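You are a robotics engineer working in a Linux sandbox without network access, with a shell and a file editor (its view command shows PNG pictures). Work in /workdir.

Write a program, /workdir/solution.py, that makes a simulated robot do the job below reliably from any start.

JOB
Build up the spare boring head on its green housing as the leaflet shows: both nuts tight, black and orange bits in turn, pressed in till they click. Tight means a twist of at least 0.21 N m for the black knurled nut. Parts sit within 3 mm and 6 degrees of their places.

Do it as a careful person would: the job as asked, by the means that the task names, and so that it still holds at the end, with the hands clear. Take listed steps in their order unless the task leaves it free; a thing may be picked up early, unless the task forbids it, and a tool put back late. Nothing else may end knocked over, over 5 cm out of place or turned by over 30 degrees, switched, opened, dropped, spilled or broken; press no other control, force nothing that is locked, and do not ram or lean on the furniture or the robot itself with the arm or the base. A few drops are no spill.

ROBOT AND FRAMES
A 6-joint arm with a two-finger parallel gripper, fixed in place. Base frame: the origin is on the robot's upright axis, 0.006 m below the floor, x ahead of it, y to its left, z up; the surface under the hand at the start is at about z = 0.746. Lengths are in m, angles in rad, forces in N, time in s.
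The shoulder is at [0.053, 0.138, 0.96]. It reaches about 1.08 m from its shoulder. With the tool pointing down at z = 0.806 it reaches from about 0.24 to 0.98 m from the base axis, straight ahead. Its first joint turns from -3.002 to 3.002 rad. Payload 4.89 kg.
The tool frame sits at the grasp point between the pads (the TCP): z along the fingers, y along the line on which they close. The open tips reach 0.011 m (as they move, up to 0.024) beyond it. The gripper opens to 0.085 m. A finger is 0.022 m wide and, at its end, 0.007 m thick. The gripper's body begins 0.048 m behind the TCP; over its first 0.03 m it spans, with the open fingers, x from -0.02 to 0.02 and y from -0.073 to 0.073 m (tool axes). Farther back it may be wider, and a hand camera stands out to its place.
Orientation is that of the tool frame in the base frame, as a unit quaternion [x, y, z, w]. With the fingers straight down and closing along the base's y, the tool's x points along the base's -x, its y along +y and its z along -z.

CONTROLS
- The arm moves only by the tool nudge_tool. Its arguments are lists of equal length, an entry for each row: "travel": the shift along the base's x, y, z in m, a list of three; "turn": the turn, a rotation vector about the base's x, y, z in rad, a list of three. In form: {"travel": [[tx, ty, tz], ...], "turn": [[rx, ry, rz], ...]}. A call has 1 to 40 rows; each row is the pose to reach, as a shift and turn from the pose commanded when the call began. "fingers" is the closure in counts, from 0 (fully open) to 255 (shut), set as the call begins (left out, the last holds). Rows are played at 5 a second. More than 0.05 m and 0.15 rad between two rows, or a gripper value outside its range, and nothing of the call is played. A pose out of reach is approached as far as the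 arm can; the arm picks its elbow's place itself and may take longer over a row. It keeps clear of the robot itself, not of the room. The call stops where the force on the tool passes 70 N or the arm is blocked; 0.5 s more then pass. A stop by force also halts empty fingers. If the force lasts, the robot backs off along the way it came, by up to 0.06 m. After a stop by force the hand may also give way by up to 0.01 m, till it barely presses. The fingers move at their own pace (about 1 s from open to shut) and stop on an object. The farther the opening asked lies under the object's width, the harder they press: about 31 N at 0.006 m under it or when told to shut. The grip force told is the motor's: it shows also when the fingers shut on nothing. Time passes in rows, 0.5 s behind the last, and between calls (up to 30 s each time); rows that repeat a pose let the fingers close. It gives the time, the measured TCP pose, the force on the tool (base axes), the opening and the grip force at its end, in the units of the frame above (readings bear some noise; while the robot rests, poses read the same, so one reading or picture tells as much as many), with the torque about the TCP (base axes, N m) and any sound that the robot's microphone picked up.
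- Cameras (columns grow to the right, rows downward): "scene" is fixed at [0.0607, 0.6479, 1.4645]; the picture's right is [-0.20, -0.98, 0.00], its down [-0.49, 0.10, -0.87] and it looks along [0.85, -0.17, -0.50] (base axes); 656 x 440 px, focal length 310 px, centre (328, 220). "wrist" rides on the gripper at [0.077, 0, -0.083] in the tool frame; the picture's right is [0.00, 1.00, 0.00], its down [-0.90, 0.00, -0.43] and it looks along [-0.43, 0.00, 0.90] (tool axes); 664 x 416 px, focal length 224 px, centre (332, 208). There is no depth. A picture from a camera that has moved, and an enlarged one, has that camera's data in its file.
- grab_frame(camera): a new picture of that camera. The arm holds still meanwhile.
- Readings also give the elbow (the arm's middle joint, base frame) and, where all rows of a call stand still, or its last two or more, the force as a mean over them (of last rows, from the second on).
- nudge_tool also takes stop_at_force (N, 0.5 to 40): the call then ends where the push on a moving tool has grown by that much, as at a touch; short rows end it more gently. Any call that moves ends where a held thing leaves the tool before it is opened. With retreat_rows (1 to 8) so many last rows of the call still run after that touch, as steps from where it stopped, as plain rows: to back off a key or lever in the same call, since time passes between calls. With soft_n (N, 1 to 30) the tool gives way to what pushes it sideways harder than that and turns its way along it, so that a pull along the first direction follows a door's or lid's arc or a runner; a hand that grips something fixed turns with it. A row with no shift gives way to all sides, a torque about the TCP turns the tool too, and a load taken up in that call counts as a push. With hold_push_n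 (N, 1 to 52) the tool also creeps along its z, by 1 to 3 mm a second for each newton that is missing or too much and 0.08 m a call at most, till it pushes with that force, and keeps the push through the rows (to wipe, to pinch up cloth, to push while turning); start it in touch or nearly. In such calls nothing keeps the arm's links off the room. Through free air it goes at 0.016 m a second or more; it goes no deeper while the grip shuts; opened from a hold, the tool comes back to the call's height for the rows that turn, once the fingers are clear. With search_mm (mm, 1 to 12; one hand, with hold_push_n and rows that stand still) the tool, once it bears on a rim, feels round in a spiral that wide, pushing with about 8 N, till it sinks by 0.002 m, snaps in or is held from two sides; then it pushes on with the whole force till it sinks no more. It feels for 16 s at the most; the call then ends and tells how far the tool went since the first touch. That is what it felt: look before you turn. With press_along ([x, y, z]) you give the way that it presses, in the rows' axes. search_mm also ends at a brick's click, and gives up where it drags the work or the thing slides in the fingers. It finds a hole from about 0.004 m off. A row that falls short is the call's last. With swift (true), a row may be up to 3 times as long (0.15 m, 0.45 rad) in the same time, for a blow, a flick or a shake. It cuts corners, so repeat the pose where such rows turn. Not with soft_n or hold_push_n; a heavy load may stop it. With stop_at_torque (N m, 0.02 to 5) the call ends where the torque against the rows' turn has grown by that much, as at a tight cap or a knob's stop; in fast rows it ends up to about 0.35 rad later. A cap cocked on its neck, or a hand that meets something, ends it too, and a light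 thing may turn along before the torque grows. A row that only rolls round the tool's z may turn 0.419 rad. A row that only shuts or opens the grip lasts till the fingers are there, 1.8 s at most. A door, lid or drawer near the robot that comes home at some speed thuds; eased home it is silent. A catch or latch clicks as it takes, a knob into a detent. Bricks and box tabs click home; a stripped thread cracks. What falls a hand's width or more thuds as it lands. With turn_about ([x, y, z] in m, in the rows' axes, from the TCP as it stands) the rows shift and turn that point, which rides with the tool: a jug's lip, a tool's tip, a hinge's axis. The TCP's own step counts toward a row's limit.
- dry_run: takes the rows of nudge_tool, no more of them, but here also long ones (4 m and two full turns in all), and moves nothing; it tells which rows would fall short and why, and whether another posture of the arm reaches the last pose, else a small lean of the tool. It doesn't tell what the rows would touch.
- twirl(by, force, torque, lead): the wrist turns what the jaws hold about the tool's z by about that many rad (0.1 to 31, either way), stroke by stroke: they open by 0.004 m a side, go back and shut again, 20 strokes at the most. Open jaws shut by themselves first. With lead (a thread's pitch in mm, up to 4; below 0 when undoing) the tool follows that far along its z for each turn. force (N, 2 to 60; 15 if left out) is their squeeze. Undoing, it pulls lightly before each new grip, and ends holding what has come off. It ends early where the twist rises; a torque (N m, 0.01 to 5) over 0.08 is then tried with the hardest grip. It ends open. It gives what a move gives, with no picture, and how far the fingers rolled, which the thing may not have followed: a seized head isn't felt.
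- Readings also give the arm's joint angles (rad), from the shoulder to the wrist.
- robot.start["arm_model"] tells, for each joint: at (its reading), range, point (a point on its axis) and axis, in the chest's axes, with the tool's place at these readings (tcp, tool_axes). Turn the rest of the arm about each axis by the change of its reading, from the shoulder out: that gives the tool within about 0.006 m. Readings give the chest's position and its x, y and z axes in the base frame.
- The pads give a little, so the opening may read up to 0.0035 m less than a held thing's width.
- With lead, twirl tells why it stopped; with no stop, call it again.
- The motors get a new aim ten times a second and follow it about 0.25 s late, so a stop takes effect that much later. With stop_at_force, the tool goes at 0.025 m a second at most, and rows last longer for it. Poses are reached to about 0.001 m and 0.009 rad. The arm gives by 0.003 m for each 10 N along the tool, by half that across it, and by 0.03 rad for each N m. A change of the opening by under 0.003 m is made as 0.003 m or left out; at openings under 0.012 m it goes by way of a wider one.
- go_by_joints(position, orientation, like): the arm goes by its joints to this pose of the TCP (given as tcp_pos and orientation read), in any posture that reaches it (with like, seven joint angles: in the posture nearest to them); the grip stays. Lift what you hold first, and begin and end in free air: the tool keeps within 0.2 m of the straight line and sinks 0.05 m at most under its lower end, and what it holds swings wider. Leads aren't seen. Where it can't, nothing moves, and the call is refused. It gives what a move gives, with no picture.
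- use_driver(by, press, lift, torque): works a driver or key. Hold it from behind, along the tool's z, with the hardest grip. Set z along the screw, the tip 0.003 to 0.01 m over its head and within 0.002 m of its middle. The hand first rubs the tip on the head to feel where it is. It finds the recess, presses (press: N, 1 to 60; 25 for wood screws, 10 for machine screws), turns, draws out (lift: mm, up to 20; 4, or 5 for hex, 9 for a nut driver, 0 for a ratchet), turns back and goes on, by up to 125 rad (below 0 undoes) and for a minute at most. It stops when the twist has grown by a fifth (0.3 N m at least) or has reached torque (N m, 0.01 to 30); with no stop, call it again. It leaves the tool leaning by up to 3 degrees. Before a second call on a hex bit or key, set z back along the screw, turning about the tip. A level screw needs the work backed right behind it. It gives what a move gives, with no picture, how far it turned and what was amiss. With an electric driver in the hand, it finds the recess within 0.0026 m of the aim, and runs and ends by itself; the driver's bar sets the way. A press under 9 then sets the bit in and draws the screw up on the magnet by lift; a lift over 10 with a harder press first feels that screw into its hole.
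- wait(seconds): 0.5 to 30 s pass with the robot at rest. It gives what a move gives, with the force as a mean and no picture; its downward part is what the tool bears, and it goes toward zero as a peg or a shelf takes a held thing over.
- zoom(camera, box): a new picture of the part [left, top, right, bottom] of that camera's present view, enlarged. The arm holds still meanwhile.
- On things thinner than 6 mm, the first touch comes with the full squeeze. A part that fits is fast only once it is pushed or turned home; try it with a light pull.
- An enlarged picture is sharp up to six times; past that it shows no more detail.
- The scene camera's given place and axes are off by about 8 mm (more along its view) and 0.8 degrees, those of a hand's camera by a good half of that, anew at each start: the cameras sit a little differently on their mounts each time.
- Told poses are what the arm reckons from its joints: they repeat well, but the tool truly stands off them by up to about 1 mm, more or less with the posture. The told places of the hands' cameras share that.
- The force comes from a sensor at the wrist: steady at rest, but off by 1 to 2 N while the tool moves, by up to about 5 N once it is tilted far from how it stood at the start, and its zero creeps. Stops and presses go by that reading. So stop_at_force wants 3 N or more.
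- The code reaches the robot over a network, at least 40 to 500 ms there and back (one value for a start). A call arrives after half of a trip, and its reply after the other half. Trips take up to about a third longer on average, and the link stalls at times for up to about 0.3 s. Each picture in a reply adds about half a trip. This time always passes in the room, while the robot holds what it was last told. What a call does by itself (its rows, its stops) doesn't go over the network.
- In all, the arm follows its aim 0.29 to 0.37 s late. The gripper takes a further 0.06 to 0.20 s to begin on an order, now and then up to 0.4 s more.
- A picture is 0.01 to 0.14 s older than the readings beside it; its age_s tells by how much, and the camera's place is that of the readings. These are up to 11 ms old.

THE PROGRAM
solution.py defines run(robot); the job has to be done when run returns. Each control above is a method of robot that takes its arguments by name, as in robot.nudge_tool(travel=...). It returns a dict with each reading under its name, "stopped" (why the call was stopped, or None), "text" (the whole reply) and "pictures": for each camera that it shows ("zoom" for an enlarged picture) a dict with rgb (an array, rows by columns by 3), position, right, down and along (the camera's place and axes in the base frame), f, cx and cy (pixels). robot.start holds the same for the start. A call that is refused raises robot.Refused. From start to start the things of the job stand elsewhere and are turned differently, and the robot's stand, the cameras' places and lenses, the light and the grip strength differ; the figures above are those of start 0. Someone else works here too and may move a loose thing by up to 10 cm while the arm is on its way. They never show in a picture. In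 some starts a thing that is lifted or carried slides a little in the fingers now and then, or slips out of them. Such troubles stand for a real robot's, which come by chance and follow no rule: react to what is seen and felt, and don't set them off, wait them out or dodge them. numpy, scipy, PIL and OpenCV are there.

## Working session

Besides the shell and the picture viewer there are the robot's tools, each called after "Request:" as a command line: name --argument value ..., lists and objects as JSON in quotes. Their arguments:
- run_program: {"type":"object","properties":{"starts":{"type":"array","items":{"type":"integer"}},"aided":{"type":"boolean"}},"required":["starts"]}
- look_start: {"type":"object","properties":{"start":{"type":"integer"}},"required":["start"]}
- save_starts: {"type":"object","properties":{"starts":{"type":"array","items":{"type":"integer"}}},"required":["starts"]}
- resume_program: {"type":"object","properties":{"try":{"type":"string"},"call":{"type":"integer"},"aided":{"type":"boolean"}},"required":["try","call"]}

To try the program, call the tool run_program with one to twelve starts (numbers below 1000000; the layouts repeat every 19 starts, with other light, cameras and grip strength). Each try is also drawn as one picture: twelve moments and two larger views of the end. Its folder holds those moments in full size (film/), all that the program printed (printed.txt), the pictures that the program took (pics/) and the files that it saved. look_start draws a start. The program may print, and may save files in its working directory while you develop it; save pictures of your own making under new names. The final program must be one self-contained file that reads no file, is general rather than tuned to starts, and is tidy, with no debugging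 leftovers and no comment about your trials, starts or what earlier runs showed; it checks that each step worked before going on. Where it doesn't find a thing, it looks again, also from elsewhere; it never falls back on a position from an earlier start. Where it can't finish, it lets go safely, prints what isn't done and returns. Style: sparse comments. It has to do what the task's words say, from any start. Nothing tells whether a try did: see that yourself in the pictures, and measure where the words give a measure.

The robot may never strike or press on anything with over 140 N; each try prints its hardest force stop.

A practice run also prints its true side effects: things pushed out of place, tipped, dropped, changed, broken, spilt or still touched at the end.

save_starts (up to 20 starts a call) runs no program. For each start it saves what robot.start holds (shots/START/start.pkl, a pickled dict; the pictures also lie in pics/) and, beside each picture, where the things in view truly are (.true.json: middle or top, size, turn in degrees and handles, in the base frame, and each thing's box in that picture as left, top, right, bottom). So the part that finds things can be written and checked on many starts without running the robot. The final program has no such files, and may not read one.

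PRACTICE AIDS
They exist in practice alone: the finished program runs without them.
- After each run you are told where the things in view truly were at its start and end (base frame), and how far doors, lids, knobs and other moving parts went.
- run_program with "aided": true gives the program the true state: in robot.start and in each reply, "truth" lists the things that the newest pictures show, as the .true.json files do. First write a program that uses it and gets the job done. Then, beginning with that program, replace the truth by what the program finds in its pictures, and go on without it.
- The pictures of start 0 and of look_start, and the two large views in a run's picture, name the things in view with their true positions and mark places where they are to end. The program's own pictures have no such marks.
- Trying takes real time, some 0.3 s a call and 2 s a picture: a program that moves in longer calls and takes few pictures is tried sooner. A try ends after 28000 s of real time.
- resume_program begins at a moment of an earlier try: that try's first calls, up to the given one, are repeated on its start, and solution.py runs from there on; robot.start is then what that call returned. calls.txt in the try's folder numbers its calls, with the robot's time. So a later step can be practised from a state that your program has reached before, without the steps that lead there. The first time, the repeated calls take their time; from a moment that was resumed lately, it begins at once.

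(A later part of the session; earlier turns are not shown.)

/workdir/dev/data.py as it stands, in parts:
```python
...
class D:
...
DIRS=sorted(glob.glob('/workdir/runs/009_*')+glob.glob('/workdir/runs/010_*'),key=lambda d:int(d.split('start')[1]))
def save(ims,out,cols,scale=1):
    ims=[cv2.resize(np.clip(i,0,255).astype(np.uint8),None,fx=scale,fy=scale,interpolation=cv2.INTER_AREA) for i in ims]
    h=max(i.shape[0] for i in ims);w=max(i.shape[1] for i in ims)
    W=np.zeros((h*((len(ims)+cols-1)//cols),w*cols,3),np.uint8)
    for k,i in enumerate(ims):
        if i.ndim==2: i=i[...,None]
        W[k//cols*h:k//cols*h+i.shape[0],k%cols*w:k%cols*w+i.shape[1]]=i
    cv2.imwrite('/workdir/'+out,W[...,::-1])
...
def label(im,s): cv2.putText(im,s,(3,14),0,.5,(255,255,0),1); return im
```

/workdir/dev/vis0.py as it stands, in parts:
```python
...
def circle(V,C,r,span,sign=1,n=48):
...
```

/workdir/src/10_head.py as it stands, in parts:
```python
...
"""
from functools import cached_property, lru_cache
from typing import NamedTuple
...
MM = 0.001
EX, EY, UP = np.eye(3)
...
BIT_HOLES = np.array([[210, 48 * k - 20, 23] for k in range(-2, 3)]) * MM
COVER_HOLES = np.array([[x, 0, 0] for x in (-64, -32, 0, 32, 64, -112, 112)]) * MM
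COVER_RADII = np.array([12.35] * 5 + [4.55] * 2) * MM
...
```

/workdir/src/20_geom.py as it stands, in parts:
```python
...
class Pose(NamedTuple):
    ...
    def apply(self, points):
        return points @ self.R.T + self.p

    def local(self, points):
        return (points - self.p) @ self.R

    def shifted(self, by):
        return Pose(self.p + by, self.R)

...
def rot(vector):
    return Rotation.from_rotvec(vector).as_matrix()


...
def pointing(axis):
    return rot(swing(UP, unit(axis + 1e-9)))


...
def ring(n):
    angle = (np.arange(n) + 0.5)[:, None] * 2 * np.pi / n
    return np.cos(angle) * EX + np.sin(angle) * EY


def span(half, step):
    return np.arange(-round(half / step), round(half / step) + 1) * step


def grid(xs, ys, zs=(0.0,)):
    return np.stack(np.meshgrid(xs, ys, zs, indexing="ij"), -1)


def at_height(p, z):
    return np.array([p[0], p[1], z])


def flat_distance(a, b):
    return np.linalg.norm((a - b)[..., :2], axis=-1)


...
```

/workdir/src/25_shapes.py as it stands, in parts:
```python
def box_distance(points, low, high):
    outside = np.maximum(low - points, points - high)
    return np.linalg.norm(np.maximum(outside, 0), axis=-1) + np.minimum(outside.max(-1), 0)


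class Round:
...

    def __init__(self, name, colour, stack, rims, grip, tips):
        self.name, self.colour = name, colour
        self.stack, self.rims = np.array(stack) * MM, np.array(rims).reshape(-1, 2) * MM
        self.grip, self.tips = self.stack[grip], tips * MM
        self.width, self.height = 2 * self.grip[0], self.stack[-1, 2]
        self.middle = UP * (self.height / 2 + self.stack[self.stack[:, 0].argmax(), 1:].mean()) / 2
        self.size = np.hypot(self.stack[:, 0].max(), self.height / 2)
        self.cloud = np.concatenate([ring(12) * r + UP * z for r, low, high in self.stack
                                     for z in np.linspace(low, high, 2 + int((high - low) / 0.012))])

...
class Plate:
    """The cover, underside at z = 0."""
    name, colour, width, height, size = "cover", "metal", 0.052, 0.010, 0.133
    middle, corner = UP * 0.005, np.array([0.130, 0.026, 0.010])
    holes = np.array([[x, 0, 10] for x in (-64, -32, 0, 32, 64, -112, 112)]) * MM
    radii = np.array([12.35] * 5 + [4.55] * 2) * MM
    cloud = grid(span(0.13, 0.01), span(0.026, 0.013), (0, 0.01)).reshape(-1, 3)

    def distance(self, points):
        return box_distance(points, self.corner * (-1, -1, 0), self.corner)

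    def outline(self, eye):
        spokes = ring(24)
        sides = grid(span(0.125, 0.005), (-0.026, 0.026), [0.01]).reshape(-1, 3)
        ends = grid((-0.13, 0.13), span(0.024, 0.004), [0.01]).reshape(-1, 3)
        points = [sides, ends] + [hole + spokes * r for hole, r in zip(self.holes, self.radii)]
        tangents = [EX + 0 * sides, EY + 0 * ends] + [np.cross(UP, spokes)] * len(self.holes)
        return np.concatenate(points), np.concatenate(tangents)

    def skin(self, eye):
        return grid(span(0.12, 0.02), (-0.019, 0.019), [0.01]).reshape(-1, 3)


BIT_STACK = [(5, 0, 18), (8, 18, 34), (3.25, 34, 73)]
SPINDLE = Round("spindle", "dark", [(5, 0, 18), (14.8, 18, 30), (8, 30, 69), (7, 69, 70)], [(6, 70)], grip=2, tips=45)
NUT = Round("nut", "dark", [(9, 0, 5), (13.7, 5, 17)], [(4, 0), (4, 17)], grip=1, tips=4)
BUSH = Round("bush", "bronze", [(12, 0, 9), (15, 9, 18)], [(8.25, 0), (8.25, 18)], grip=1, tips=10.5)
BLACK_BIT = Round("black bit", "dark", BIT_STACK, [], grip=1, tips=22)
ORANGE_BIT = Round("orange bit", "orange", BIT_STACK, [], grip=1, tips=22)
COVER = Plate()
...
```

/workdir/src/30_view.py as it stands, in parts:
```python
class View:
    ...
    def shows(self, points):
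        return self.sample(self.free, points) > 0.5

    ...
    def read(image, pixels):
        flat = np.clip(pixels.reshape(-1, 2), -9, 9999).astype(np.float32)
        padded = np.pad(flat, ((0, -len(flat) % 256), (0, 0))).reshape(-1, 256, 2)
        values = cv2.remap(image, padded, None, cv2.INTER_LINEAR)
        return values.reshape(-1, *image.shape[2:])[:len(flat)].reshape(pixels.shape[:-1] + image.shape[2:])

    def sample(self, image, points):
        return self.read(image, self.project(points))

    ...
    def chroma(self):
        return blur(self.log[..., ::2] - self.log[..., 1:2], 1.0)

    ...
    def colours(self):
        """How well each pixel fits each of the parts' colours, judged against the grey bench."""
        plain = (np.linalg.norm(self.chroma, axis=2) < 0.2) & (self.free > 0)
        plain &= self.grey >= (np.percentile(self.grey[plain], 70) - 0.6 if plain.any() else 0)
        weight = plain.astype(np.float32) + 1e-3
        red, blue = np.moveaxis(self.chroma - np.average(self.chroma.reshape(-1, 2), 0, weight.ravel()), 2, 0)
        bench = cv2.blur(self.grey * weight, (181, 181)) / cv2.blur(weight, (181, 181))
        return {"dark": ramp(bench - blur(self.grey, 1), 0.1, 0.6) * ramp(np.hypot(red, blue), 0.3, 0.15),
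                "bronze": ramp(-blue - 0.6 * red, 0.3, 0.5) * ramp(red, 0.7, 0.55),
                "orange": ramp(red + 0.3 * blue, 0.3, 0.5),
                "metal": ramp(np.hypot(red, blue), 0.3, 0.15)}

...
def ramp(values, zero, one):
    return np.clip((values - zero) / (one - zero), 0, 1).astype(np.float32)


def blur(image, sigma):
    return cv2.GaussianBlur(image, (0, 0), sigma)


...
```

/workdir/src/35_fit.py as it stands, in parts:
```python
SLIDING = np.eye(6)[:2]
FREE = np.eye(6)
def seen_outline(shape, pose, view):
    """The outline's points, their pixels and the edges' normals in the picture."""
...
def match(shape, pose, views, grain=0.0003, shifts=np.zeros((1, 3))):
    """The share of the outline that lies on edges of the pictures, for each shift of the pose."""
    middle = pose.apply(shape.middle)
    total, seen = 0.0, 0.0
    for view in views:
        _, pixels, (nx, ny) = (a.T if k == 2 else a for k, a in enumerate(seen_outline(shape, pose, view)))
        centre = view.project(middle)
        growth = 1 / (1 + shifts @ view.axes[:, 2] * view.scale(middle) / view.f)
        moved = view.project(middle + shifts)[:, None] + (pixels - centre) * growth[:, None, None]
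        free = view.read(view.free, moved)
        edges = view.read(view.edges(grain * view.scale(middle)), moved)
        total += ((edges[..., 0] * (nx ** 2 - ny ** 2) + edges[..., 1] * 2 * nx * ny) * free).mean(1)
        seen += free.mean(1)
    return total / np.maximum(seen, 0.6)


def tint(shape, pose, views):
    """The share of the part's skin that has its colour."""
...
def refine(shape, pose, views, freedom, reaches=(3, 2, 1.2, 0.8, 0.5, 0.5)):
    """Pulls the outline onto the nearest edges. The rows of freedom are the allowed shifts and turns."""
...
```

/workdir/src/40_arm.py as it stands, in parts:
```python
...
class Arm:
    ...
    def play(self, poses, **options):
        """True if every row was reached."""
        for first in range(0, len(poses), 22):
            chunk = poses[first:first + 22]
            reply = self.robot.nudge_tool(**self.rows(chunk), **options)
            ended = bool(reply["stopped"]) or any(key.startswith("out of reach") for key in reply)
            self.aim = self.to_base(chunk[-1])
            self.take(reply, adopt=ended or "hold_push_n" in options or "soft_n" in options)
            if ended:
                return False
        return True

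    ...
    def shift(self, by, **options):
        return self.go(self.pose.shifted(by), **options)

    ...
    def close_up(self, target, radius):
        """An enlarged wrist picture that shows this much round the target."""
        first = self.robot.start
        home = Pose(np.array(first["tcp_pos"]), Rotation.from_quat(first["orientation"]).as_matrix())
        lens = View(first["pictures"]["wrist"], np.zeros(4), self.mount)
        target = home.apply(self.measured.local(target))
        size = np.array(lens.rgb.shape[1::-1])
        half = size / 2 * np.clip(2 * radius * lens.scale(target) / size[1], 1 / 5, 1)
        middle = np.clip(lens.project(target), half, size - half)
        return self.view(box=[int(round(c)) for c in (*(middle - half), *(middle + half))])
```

View /workdir/a.png

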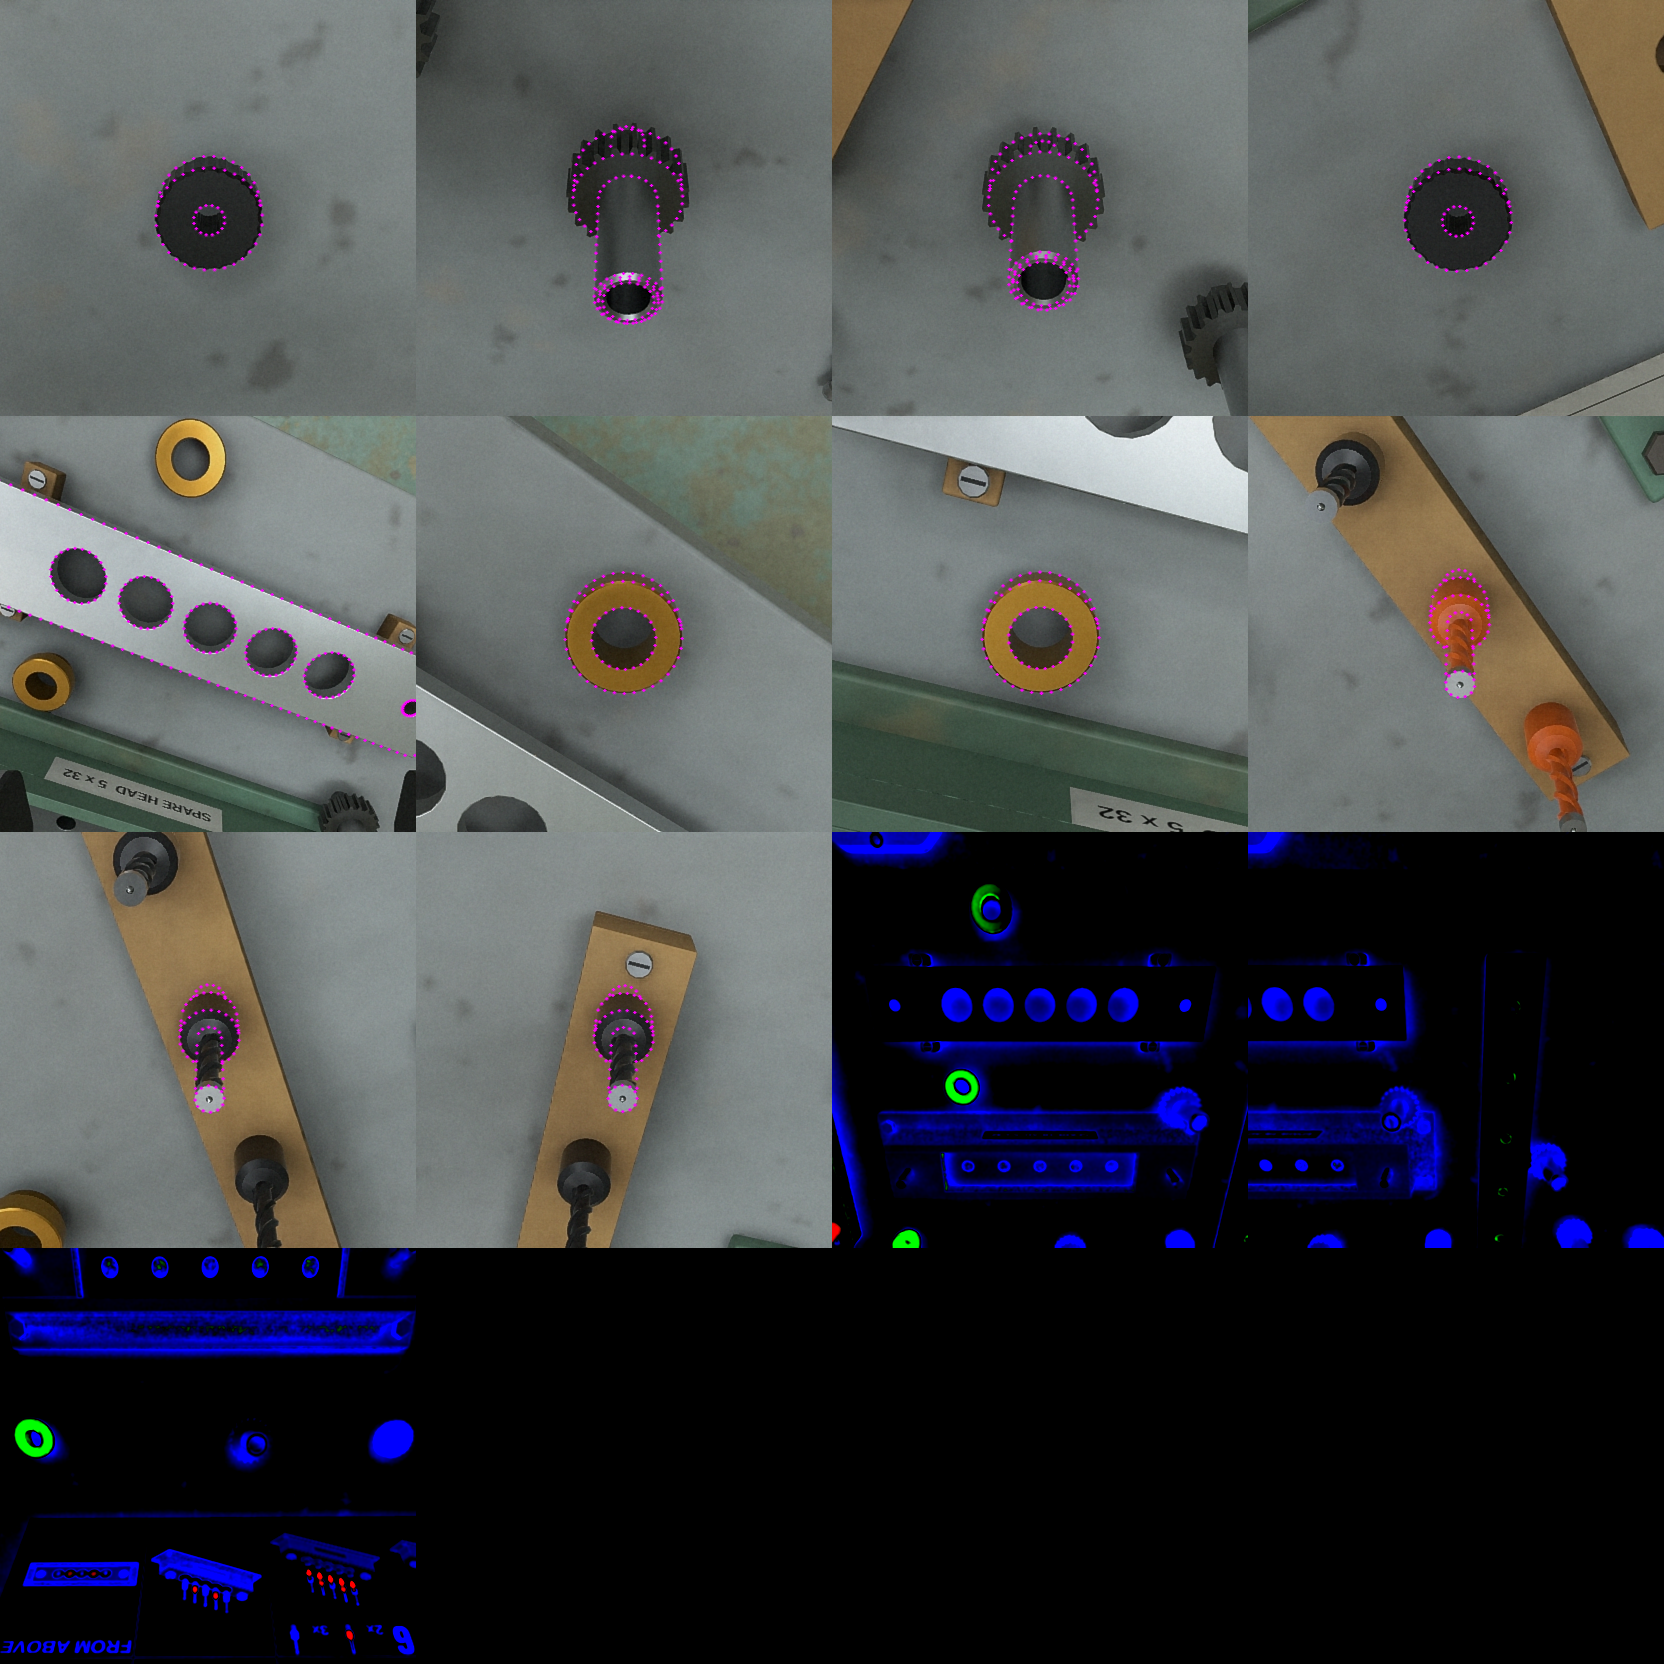

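```bash
cd /workdir && python3 - <<'E'
s=open('src/10_head.py').read()
a=s.index('COVER_HOLES')
s=s[:a]+'''RAILS = np.array([0, -130, 16]) * MM
BLOCKS = np.array([
    [(-150, -40, -9), (150, 40, 8)], [(-130, -26, -9), (130, 26, 38)],
    [(-130, -26, 0), (130, -18, 52)], [(-130, 18, 0), (130, 26, 52)],
    [(-130, -26, 0), (-83, 26, 52)], [(83, -26, 0), (130, 26, 52)],
    *[[(x - 3.5, -3.5, 0), (x + 3.5, 3.5, 74)] for x in (-112, 112)],
    *[[(x - 6, y - 6, 0), (x + 6, y + 6, 13)] for x in (-140, 140) for y in (-31, 31)],
    *[[(x - 7, -166, -9), (x + 7, -94, 16)] for x in (-92, 92)],
    [(-237, -162, -9), (-193, 122, 23)], [(196, -138, -9), (224, 98, 23)]]) * MM
WORK_AREA = np.array([(-0.5, -0.26, 0), (0.42, 0.36, 0.1)])

'''
s=s.replace("from functools","from dataclasses import dataclass\nfrom functools")
open('src/10_head.py','w').write(s)
s=open('src/25_shapes.py').read()
s=s.replace("name, colour, stack, rims, grip, tips):\n        self.name, self.colour = name, colour","name, colour, stack, rims, grip, tips, clarity):\n        self.name, self.colour, self.clarity = name, colour, clarity")
s=s.replace("tips=45)","tips=45, clarity=0.5)").replace("tips=4)","tips=4, clarity=0.8)").replace("tips=10.5)","tips=10.5, clarity=0.9)").replace("tips=22)","tips=22, clarity=0.65)")
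s=s.replace('''name, colour, width, height, size = "cover", "metal", 0.052''','''name, colour, clarity = "cover", "metal", 0.9
    width, height, size = 0.052''')
open('src/25_shapes.py','w').write(s)
s=open('src/35_fit.py').read()
s=s.replace('''        _, pixels, (nx, ny) = (a.T if k == 2 else a for k, a in enumerate(seen_outline(shape, pose, view)))
''','''        _, pixels, normals = seen_outline(shape, pose, view)
        nx, ny = normals.T
''').replace("return total / np.maximum(seen, 0.6)","return total / np.maximum(seen, 0.6) / shape.clarity").replace("The share of the outline that lies on edges of the pictures, for each shift of the pose.","How well the outline lies on edges of the pictures (about 1 for a true pose), for each shift.")
open('src/35_fit.py','w').write(s)
s=open('src/30_view.py').read()
s=s.replace('''ramp(np.hypot(red, blue), 0.3, 0.15),
                "bronze"''','''ramp(np.hypot(red, blue), 0.3, 0.15) * ramp(red, -0.2, -0.08),
                "bronze"''')
open('src/30_view.py','w').write(s)
E
cat > src/45_world.py <<'E'

@dataclass(eq=False)
class Part:
    shape: object
    pose: Pose
    fitted: bool = False

    @property
    def middle(self):
        return self.pose.apply(self.shape.middle)


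class World:
    """What is known to stand on the bench."""
    SLOPE = np.array([0, np.cos(1.1), np.sin(1.1)])

    def __init__(self):
        self.parts = []
        self.leaflet = Pose(np.array([0, 0.17, 0]))

    def distance(self, points, without=(), limit=0.03):
        """The distance of each point from the nearest thing, up to the limit."""
        flat = points.reshape(-1, 3)
        sheet = self.leaflet.local(flat)
        leaflet = np.max([abs(sheet[:, 0]) - 0.215, sheet @ np.cross(EX, self.SLOPE), sheet[:, 2] - 0.27], 0)
        nearest = np.minimum(np.minimum(flat[:, 2], leaflet), limit)
        low = np.flatnonzero(flat[:, 2] < 0.15 + limit)
        if len(low):
            near = flat[low]
            least, most = near.min(0) - limit, near.max(0) + limit
            found = [nearest[low]]
            found += [box_distance(near, *block)
                      for block in BLOCKS[np.all((BLOCKS[:, 0] < most) & (BLOCKS[:, 1] > least), 1)]]
            found += [part.shape.distance(part.pose.local(near)) for part in self.parts
                      if part not in without and box_distance(part.middle, least, most) < 1.2 * part.shape.size]
            nearest[low] = np.min(found, 0)
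        return nearest.reshape(points.shape[:-1])

    def has_room(self, shape, pose):
        points = pose.apply(shape.cloud)
        return np.percentile(self.distance(points), 5) > -0.0025

    def find_leaflet(self, views):
        """Finds the foot of the leaflet by the step from the grey bench to its warm white."""
        foot = span(0.2, 0.01)[:, None] * EX
        side = np.arange(0.01, 0.11, 0.01)[:, None] * self.SLOPE
        edge = np.concatenate([foot, side - 0.21 * EX, side + 0.21 * EX])
        inward = np.concatenate([self.SLOPE + 0 * foot, EX + 0 * side, -EX + 0 * side]) * 0.003
        places = grid(span(0.16, 0.004), span(0.1, 0.003) + 0.23).reshape(-1, 1, 3)
        views = [view for view in views if view.shows(places).mean() > 0.3]
        best = -np.inf
        for yaw in span(0.22, 0.02):
            R, score = rot(UP * yaw), 0.0
            for view in views:
                paper = view.chroma[..., 0] - view.chroma[..., 1] + 0.3 * cv2.dilate(view.grey, None)
                inside, outside = (places + (edge + k * inward) @ R.T for k in (1, -1))
                step = np.clip(view.sample(paper, inside) - view.sample(paper, outside), -0.12, 0.12)
                score += (step * view.shows(inside) * view.shows(outside)).sum(1)
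            if np.max(score) > best:
                best, self.leaflet = np.max(score), Pose(places[np.argmax(score), 0], R)

    def spots(self, colour, views, count):
        """Places in free space at which the pictures agree on a patch of this colour."""
        low, high = WORK_AREA
        points = grid(np.arange(low[0], high[0], 0.004), np.arange(low[1], high[1], 0.004), (0.014, 0.03, 0.05, 0.07))
        total, seen = np.zeros((2,) + points.shape[:3])
        for view in views:
            scale = view.f / view.eye[2]
            patch = blur(view.colours[colour], 0.006 * scale) - 0.7 * blur(view.colours[colour], 0.016 * scale)
            free = view.shows(points)
            total += np.sqrt(np.clip(view.sample(patch, points), 0, None)) * free
            seen += free
        value = total / (seen + 0.3)
        value[value > 0.15] *= self.distance(points[value > 0.15]) > 0.005
        level, value = value.argmax(2), value.max(2)
        i, j = np.nonzero((value == ndimage.maximum_filter(value, 7)) & (value > 0.15))
        return points[i, j, level[i, j]][np.argsort(-value[i, j])[:count]]


def best_views(views, point, count=4):
    showing = [view for view in views if view.shows(point + ring(4) * 0.012).all()]
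    return sorted(showing, key=lambda view: -view.scale(point))[:count]


def rate(shape, pose, views):
    return match(shape, pose, views)[0] * min(0.3 + 2 * tint(shape, pose, views) + 0.5 * (shape is SPINDLE), 1)


def fit_standing(shape, views, foot, reach=0.012):
    shifts = grid(span(reach, 0.002), span(reach, 0.002)).reshape(-1, 3)
    pose = Pose(foot + shifts[match(shape, Pose(foot), views, 0.0008, shifts).argmax()])
    pose = refine(shape, pose, views, SLIDING, (2, 1.2, 0.8, 0.5))
    return rate(shape, pose, views), pose


def fit_anyhow(shape, views, spot, world):
    """Tries the part in every direction round the spot."""
    shifts = grid(span(0.0105, 0.0035), span(0.0105, 0.0035), span(0.016, 0.008)).reshape(-1, 3)
    guesses = []
    for tilt in np.linspace(0, np.pi, 11 if shape.size > 0.03 else 9):
        for spoke in ring(1 + int((24 if shape.size > 0.03 else 16) * np.sin(tilt))):
            R = pointing(np.cos(tilt) * UP + np.sin(tilt) * spoke)
            pose = Pose(spot - R @ shape.middle, R)
            pose = pose.shifted(UP * max(0.016 - pose.apply(shape.cloud)[:, 2].min(), 0))
            scores = match(shape, pose, views, 0.0017, shifts)
            guesses.append((scores.max(), pose.shifted(shifts[scores.argmax()])))
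    poses = [refine(shape, pose, views, FREE, (4, 3, 3, 2, 2, 1.2, 0.8, 0.5))
             for _, pose in sorted(guesses, key=first)[-10:]]
    return max(((rate(shape, pose, views) * world.has_room(shape, pose), pose) for pose in poses), key=first)

E
cat >> src/20_geom.py <<'E'

def first(items):
    return items[0]

E
sed -i 's/first = self.robot.start/start = self.robot.start/; s/first\["/start["/g; s/for first in range(0, len(poses), 22)/for k in range(0, len(poses), 22)/; s/poses\[first:first + 22\]/poses[k:k + 22]/' src/40_arm.py
cat > dev/t3.py <<'E'
from data import *
import time
ims=[]
for d in DIRS:
    x=D(d); W=World(); t0=time.time()
    W.find_leaflet(x.survey); t1=time.time()
    c=refine(COVER,Pose(RAILS),best_views(x.survey,RAILS),FREE); W.parts.append(Part(COVER,c))
    for h in BIT_HOLES:
        r=[(*fit_standing(s,best_views(x.survey,h+UP*.02),at_height(h,.005),.002),s) for s in (BLACK_BIT,ORANGE_BIT)]
        sc,p,s=max(r,key=first); W.parts.append(Part(s,p))
    out=[]
    for sh in (BUSH,NUT,SPINDLE):
        F=[]
        for k,sp in enumerate(W.spots(sh.colour,x.survey,30)):
            vs=best_views(x.survey,sp)
            if vs: F.append((*fit_standing(sh,vs,at_height(sp,0)),k,len(vs)))
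        o=[];rej=0
        for sc,p,k,n in sorted(F,key=first)[::-1]:
            if not W.has_room(sh,p) or any(flat_distance(q.pose.p,p.p)<.02 for q in W.parts): continue
            if sc>.7: W.parts.append(Part(sh,p)); o.append((round(float(sc),2),k,n))
            else: rej=max(rej,sc)
        out.append(f'{sh.name} {len(o)} min {min(a[0] for a in o)} rank {max(a[1] for a in o)} views {min(a[2] for a in o)} rej {rej:.2f}')
    print(d[-7:],W.leaflet.p.round(3),out,round(t1-t0,1),round(time.time()-t1,1))
    if len(W.parts)<18:
        for sp in W.spots('dark',x.survey,6):
            t0=time.time(); sc,p=fit_anyhow(SPINDLE,best_views(x.survey,sp),sp,W)
            print('   ',sp,len(best_views(x.survey,sp)),round(sc,2),p.apply(UP*.035).round(4),np.degrees(p.tilt).round(1),round(time.time()-t0,1))
    P=grid(np.arange(-.7,.45,.0025),np.arange(.5,-.3,-.0025))[:,:,0].transpose(1,0,2)
    acc=0;ws=1e-9
    for v in x.survey:
        w=v.shows(P)*np.exp(-flat_distance(P,v.eye)/.02); acc=acc+v.sample(v.rgb,P)*w[...,None]; ws=ws+w
    im=np.ascontiguousarray((acc/(ws[...,None]-1e-9+1e-30)).astype(np.uint8))
    f=lambda p:(int((p[0]+.7)/.0025),int((.5-p[1])/.0025))
    for q in W.parts: cv2.circle(im,f(q.pose.p),8,(255,0,255))
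    cv2.line(im,f(W.leaflet.apply(-.21*EX)),f(W.leaflet.apply(.21*EX)),(255,0,0))
    cv2.rectangle(im,f(WORK_AREA[0]),f(WORK_AREA[1]),(0,255,255))
    ims.append(label(im,d[-7:]))
save(ims,'a.png',4)
E
cd dev; python3 t3.py
```

```text
_start0 [-0.048  0.17   0.   ] ['bush 5 min 1.0 rank 6 views 2 rej 0.27', 'nut 2 min 1.02 rank 3 views 2 rej 0.45', 'spindle 5 min 0.93 rank 5 views 3 rej 0.60'] 5.2 2.1
_start1 [0.124 0.218 0.   ] ['bush 5 min 0.97 rank 5 views 3 rej 0.17', 'nut 2 min 0.97 rank 4 views 3 rej 0.51', 'spindle 5 min 0.86 rank 8 views 2 rej 0.63'] 4.9 2.1
_start2 [0.04  0.191 0.   ] ['bush 5 min 1.02 rank 9 views 2 rej 0.30', 'nut 2 min 1.06 rank 3 views 2 rej 0.50', 'spindle 5 min 0.87 rank 6 views 2 rej 0.63'] 4.9 1.9
_start3 [-0.064  0.215  0.   ] ['bush 5 min 1.02 rank 7 views 2 rej 0.20', 'nut 2 min 1.07 rank 4 views 2 rej 0.48', 'spindle 5 min 0.89 rank 6 views 2 rej 0.68'] 5.0 2.0
_start4 [0.048 0.2   0.   ] ['bush 5 min 1.01 rank 7 views 2 rej 0.27', 'nut 2 min 1.08 rank 1 views 2 rej 0.47', 'spindle 5 min 0.79 rank 12 views 2 rej 0.34'] 4.9 2.0
_start5 [0.052 0.23  0.   ] ['bush 5 min 1.02 rank 7 views 3 rej 0.10', 'nut 2 min 1.11 rank 1 views 3 rej 0.54', 'spindle 5 min 0.85 rank 13 views 2 rej 0.63'] 5.0 1.9
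_start6 [0.028 0.212 0.   ] ['bush 5 min 0.98 rank 6 views 2 rej 0.15', 'nut 2 min 0.99 rank 1 views 4 rej 0.49', 'spindle 5 min 0.8 rank 5 views 3 rej 0.58'] 4.9 2.1
_start7 [0.116 0.164 0.   ] ['bush 5 min 0.99 rank 11 views 2 rej 0.25', 'nut 2 min 1.07 rank 4 views 2 rej 0.51', 'spindle 5 min 0.92 rank 22 views 2 rej 0.63'] 5.0 2.0
_start8 [-0.064  0.221  0.   ] ['bush 5 min 1.03 rank 10 views 2 rej 0.18', 'nut 2 min 1.12 rank 1 views 4 rej 0.48', 'spindle 6 min 0.7 rank 20 views 2 rej 0.19'] 4.9 1.7
_start9 [-0.044  0.2    0.   ] ['bush 5 min 0.99 rank 12 views 2 rej 0.20', 'nut 2 min 1.04 rank 5 views 2 rej 0.49', 'spindle 4 min 0.77 rank 14 views 2 rej 0.49'] 5.1 2.0
    [-0.332  0.128  0.03 ] 2 0.63 [-0.3356  0.1232  0.0395] 169.4 0.6
    [ 0.064 -0.128  0.03 ] 4 0.55 [ 0.0543 -0.1209  0.064 ] 158.4 1.1
    [ 0.032 -0.128  0.03 ] 4 0.54 [ 0.0187 -0.122   0.068 ] 143.5 1.1
    [0.004 0.224 0.07 ] 3 0.43 [-0.0071  0.21    0.078 ] 105.9 0.9
    [-0.264 -0.172  0.03 ] 2 0.5 [-0.267  -0.1722  0.0374] 163.3 0.6
    [0.072 0.22  0.07 ] 4 0.0 [0.0777 0.2243 0.0651] 70.2 1.1
start10 [0.076 0.206 0.   ] ['bush 4 min 1.0 rank 4 views 2 rej 0.65', 'nut 2 min 0.92 rank 2 views 2 rej 0.42', 'spindle 5 min 0.84 rank 19 views 2 rej 0.50'] 5.1 2.0
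    [ 0.064 -0.128  0.03 ] 4 0.44 [ 0.0534 -0.1212  0.0651] 159.1 1.2
    [-0.28  -0.104  0.03 ] 2 0.62 [-0.2825 -0.1076  0.04  ] 161.5 0.6
    [ 0.032 -0.124  0.03 ] 4 0.5 [ 0.0217 -0.1241  0.0529] 21.1 1.2
    [ 0.    -0.124  0.03 ] 3 0.55 [-0.0016 -0.1228  0.07  ] 163.1 0.9
    [0.192 0.232 0.07 ] 3 0.55 [0.2039 0.2255 0.0766] 38.6 0.9
    [0.116 0.232 0.07 ] 4 0.54 [0.1229 0.2157 0.0763] 108.3 1.2
start11 [-0.072  0.224  0.   ] ['bush 5 min 0.97 rank 7 views 2 rej 0.17', 'nut 2 min 1.03 rank 1 views 2 rej 0.52', 'spindle 5 min 0.9 rank 14 views 2 rej 0.33'] 5.1 2.0
start12 [0.056 0.224 0.   ] ['bush 5 min 1.02 rank 4 views 2 rej 0.20', 'nut 2 min 1.13 rank 1 views 2 rej 0.48', 'spindle 5 min 0.89 rank 11 views 2 rej 0.41'] 5.0 2.0
start13 [-0.016  0.218  0.   ] ['bush 5 min 0.92 rank 6 views 2 rej 0.19', 'nut 2 min 0.9 rank 2 views 3 rej 0.50', 'spindle 5 min 0.83 rank 9 views 2 rej 0.17'] 4.9 1.9
start14 [0.024 0.2   0.   ] ['bush 5 min 0.79 rank 14 views 2 rej 0.19', 'nut 2 min 1.08 rank 1 views 2 rej 0.48', 'spindle 5 min 0.81 rank 6 views 2 rej 0.63'] 4.9 2.1
start15 [0.028 0.23  0.   ] ['bush 5 min 1.03 rank 7 views 2 rej 0.24', 'nut 2 min 1.07 rank 1 views 2 rej 0.48', 'spindle 4 min 0.79 rank 10 views 2 rej 0.22'] 4.9 2.0
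    [-0.368 -0.1    0.03 ] 2 0.6 [-0.3715 -0.1045  0.0397] 167.0 0.6
    [-0.172 -0.012  0.014] 3 0.78 [-0.1627 -0.0171  0.0228] 55.6 0.9
    [-0.1   0.14  0.03] 3 0.5 [-0.1073  0.1394  0.0318] 144.5 0.9
    [-0.028 -0.132  0.07 ] 3 0.69 [-0.0216 -0.127   0.0935] 38.0 0.9
    [ 0.024 -0.132  0.07 ] 3 0.74 [ 0.0293 -0.1367  0.0863] 24.0 0.9
    [0.064 0.256 0.07 ] 4 0.0 [0.0814 0.2496 0.0531] 87.3 1.2
```

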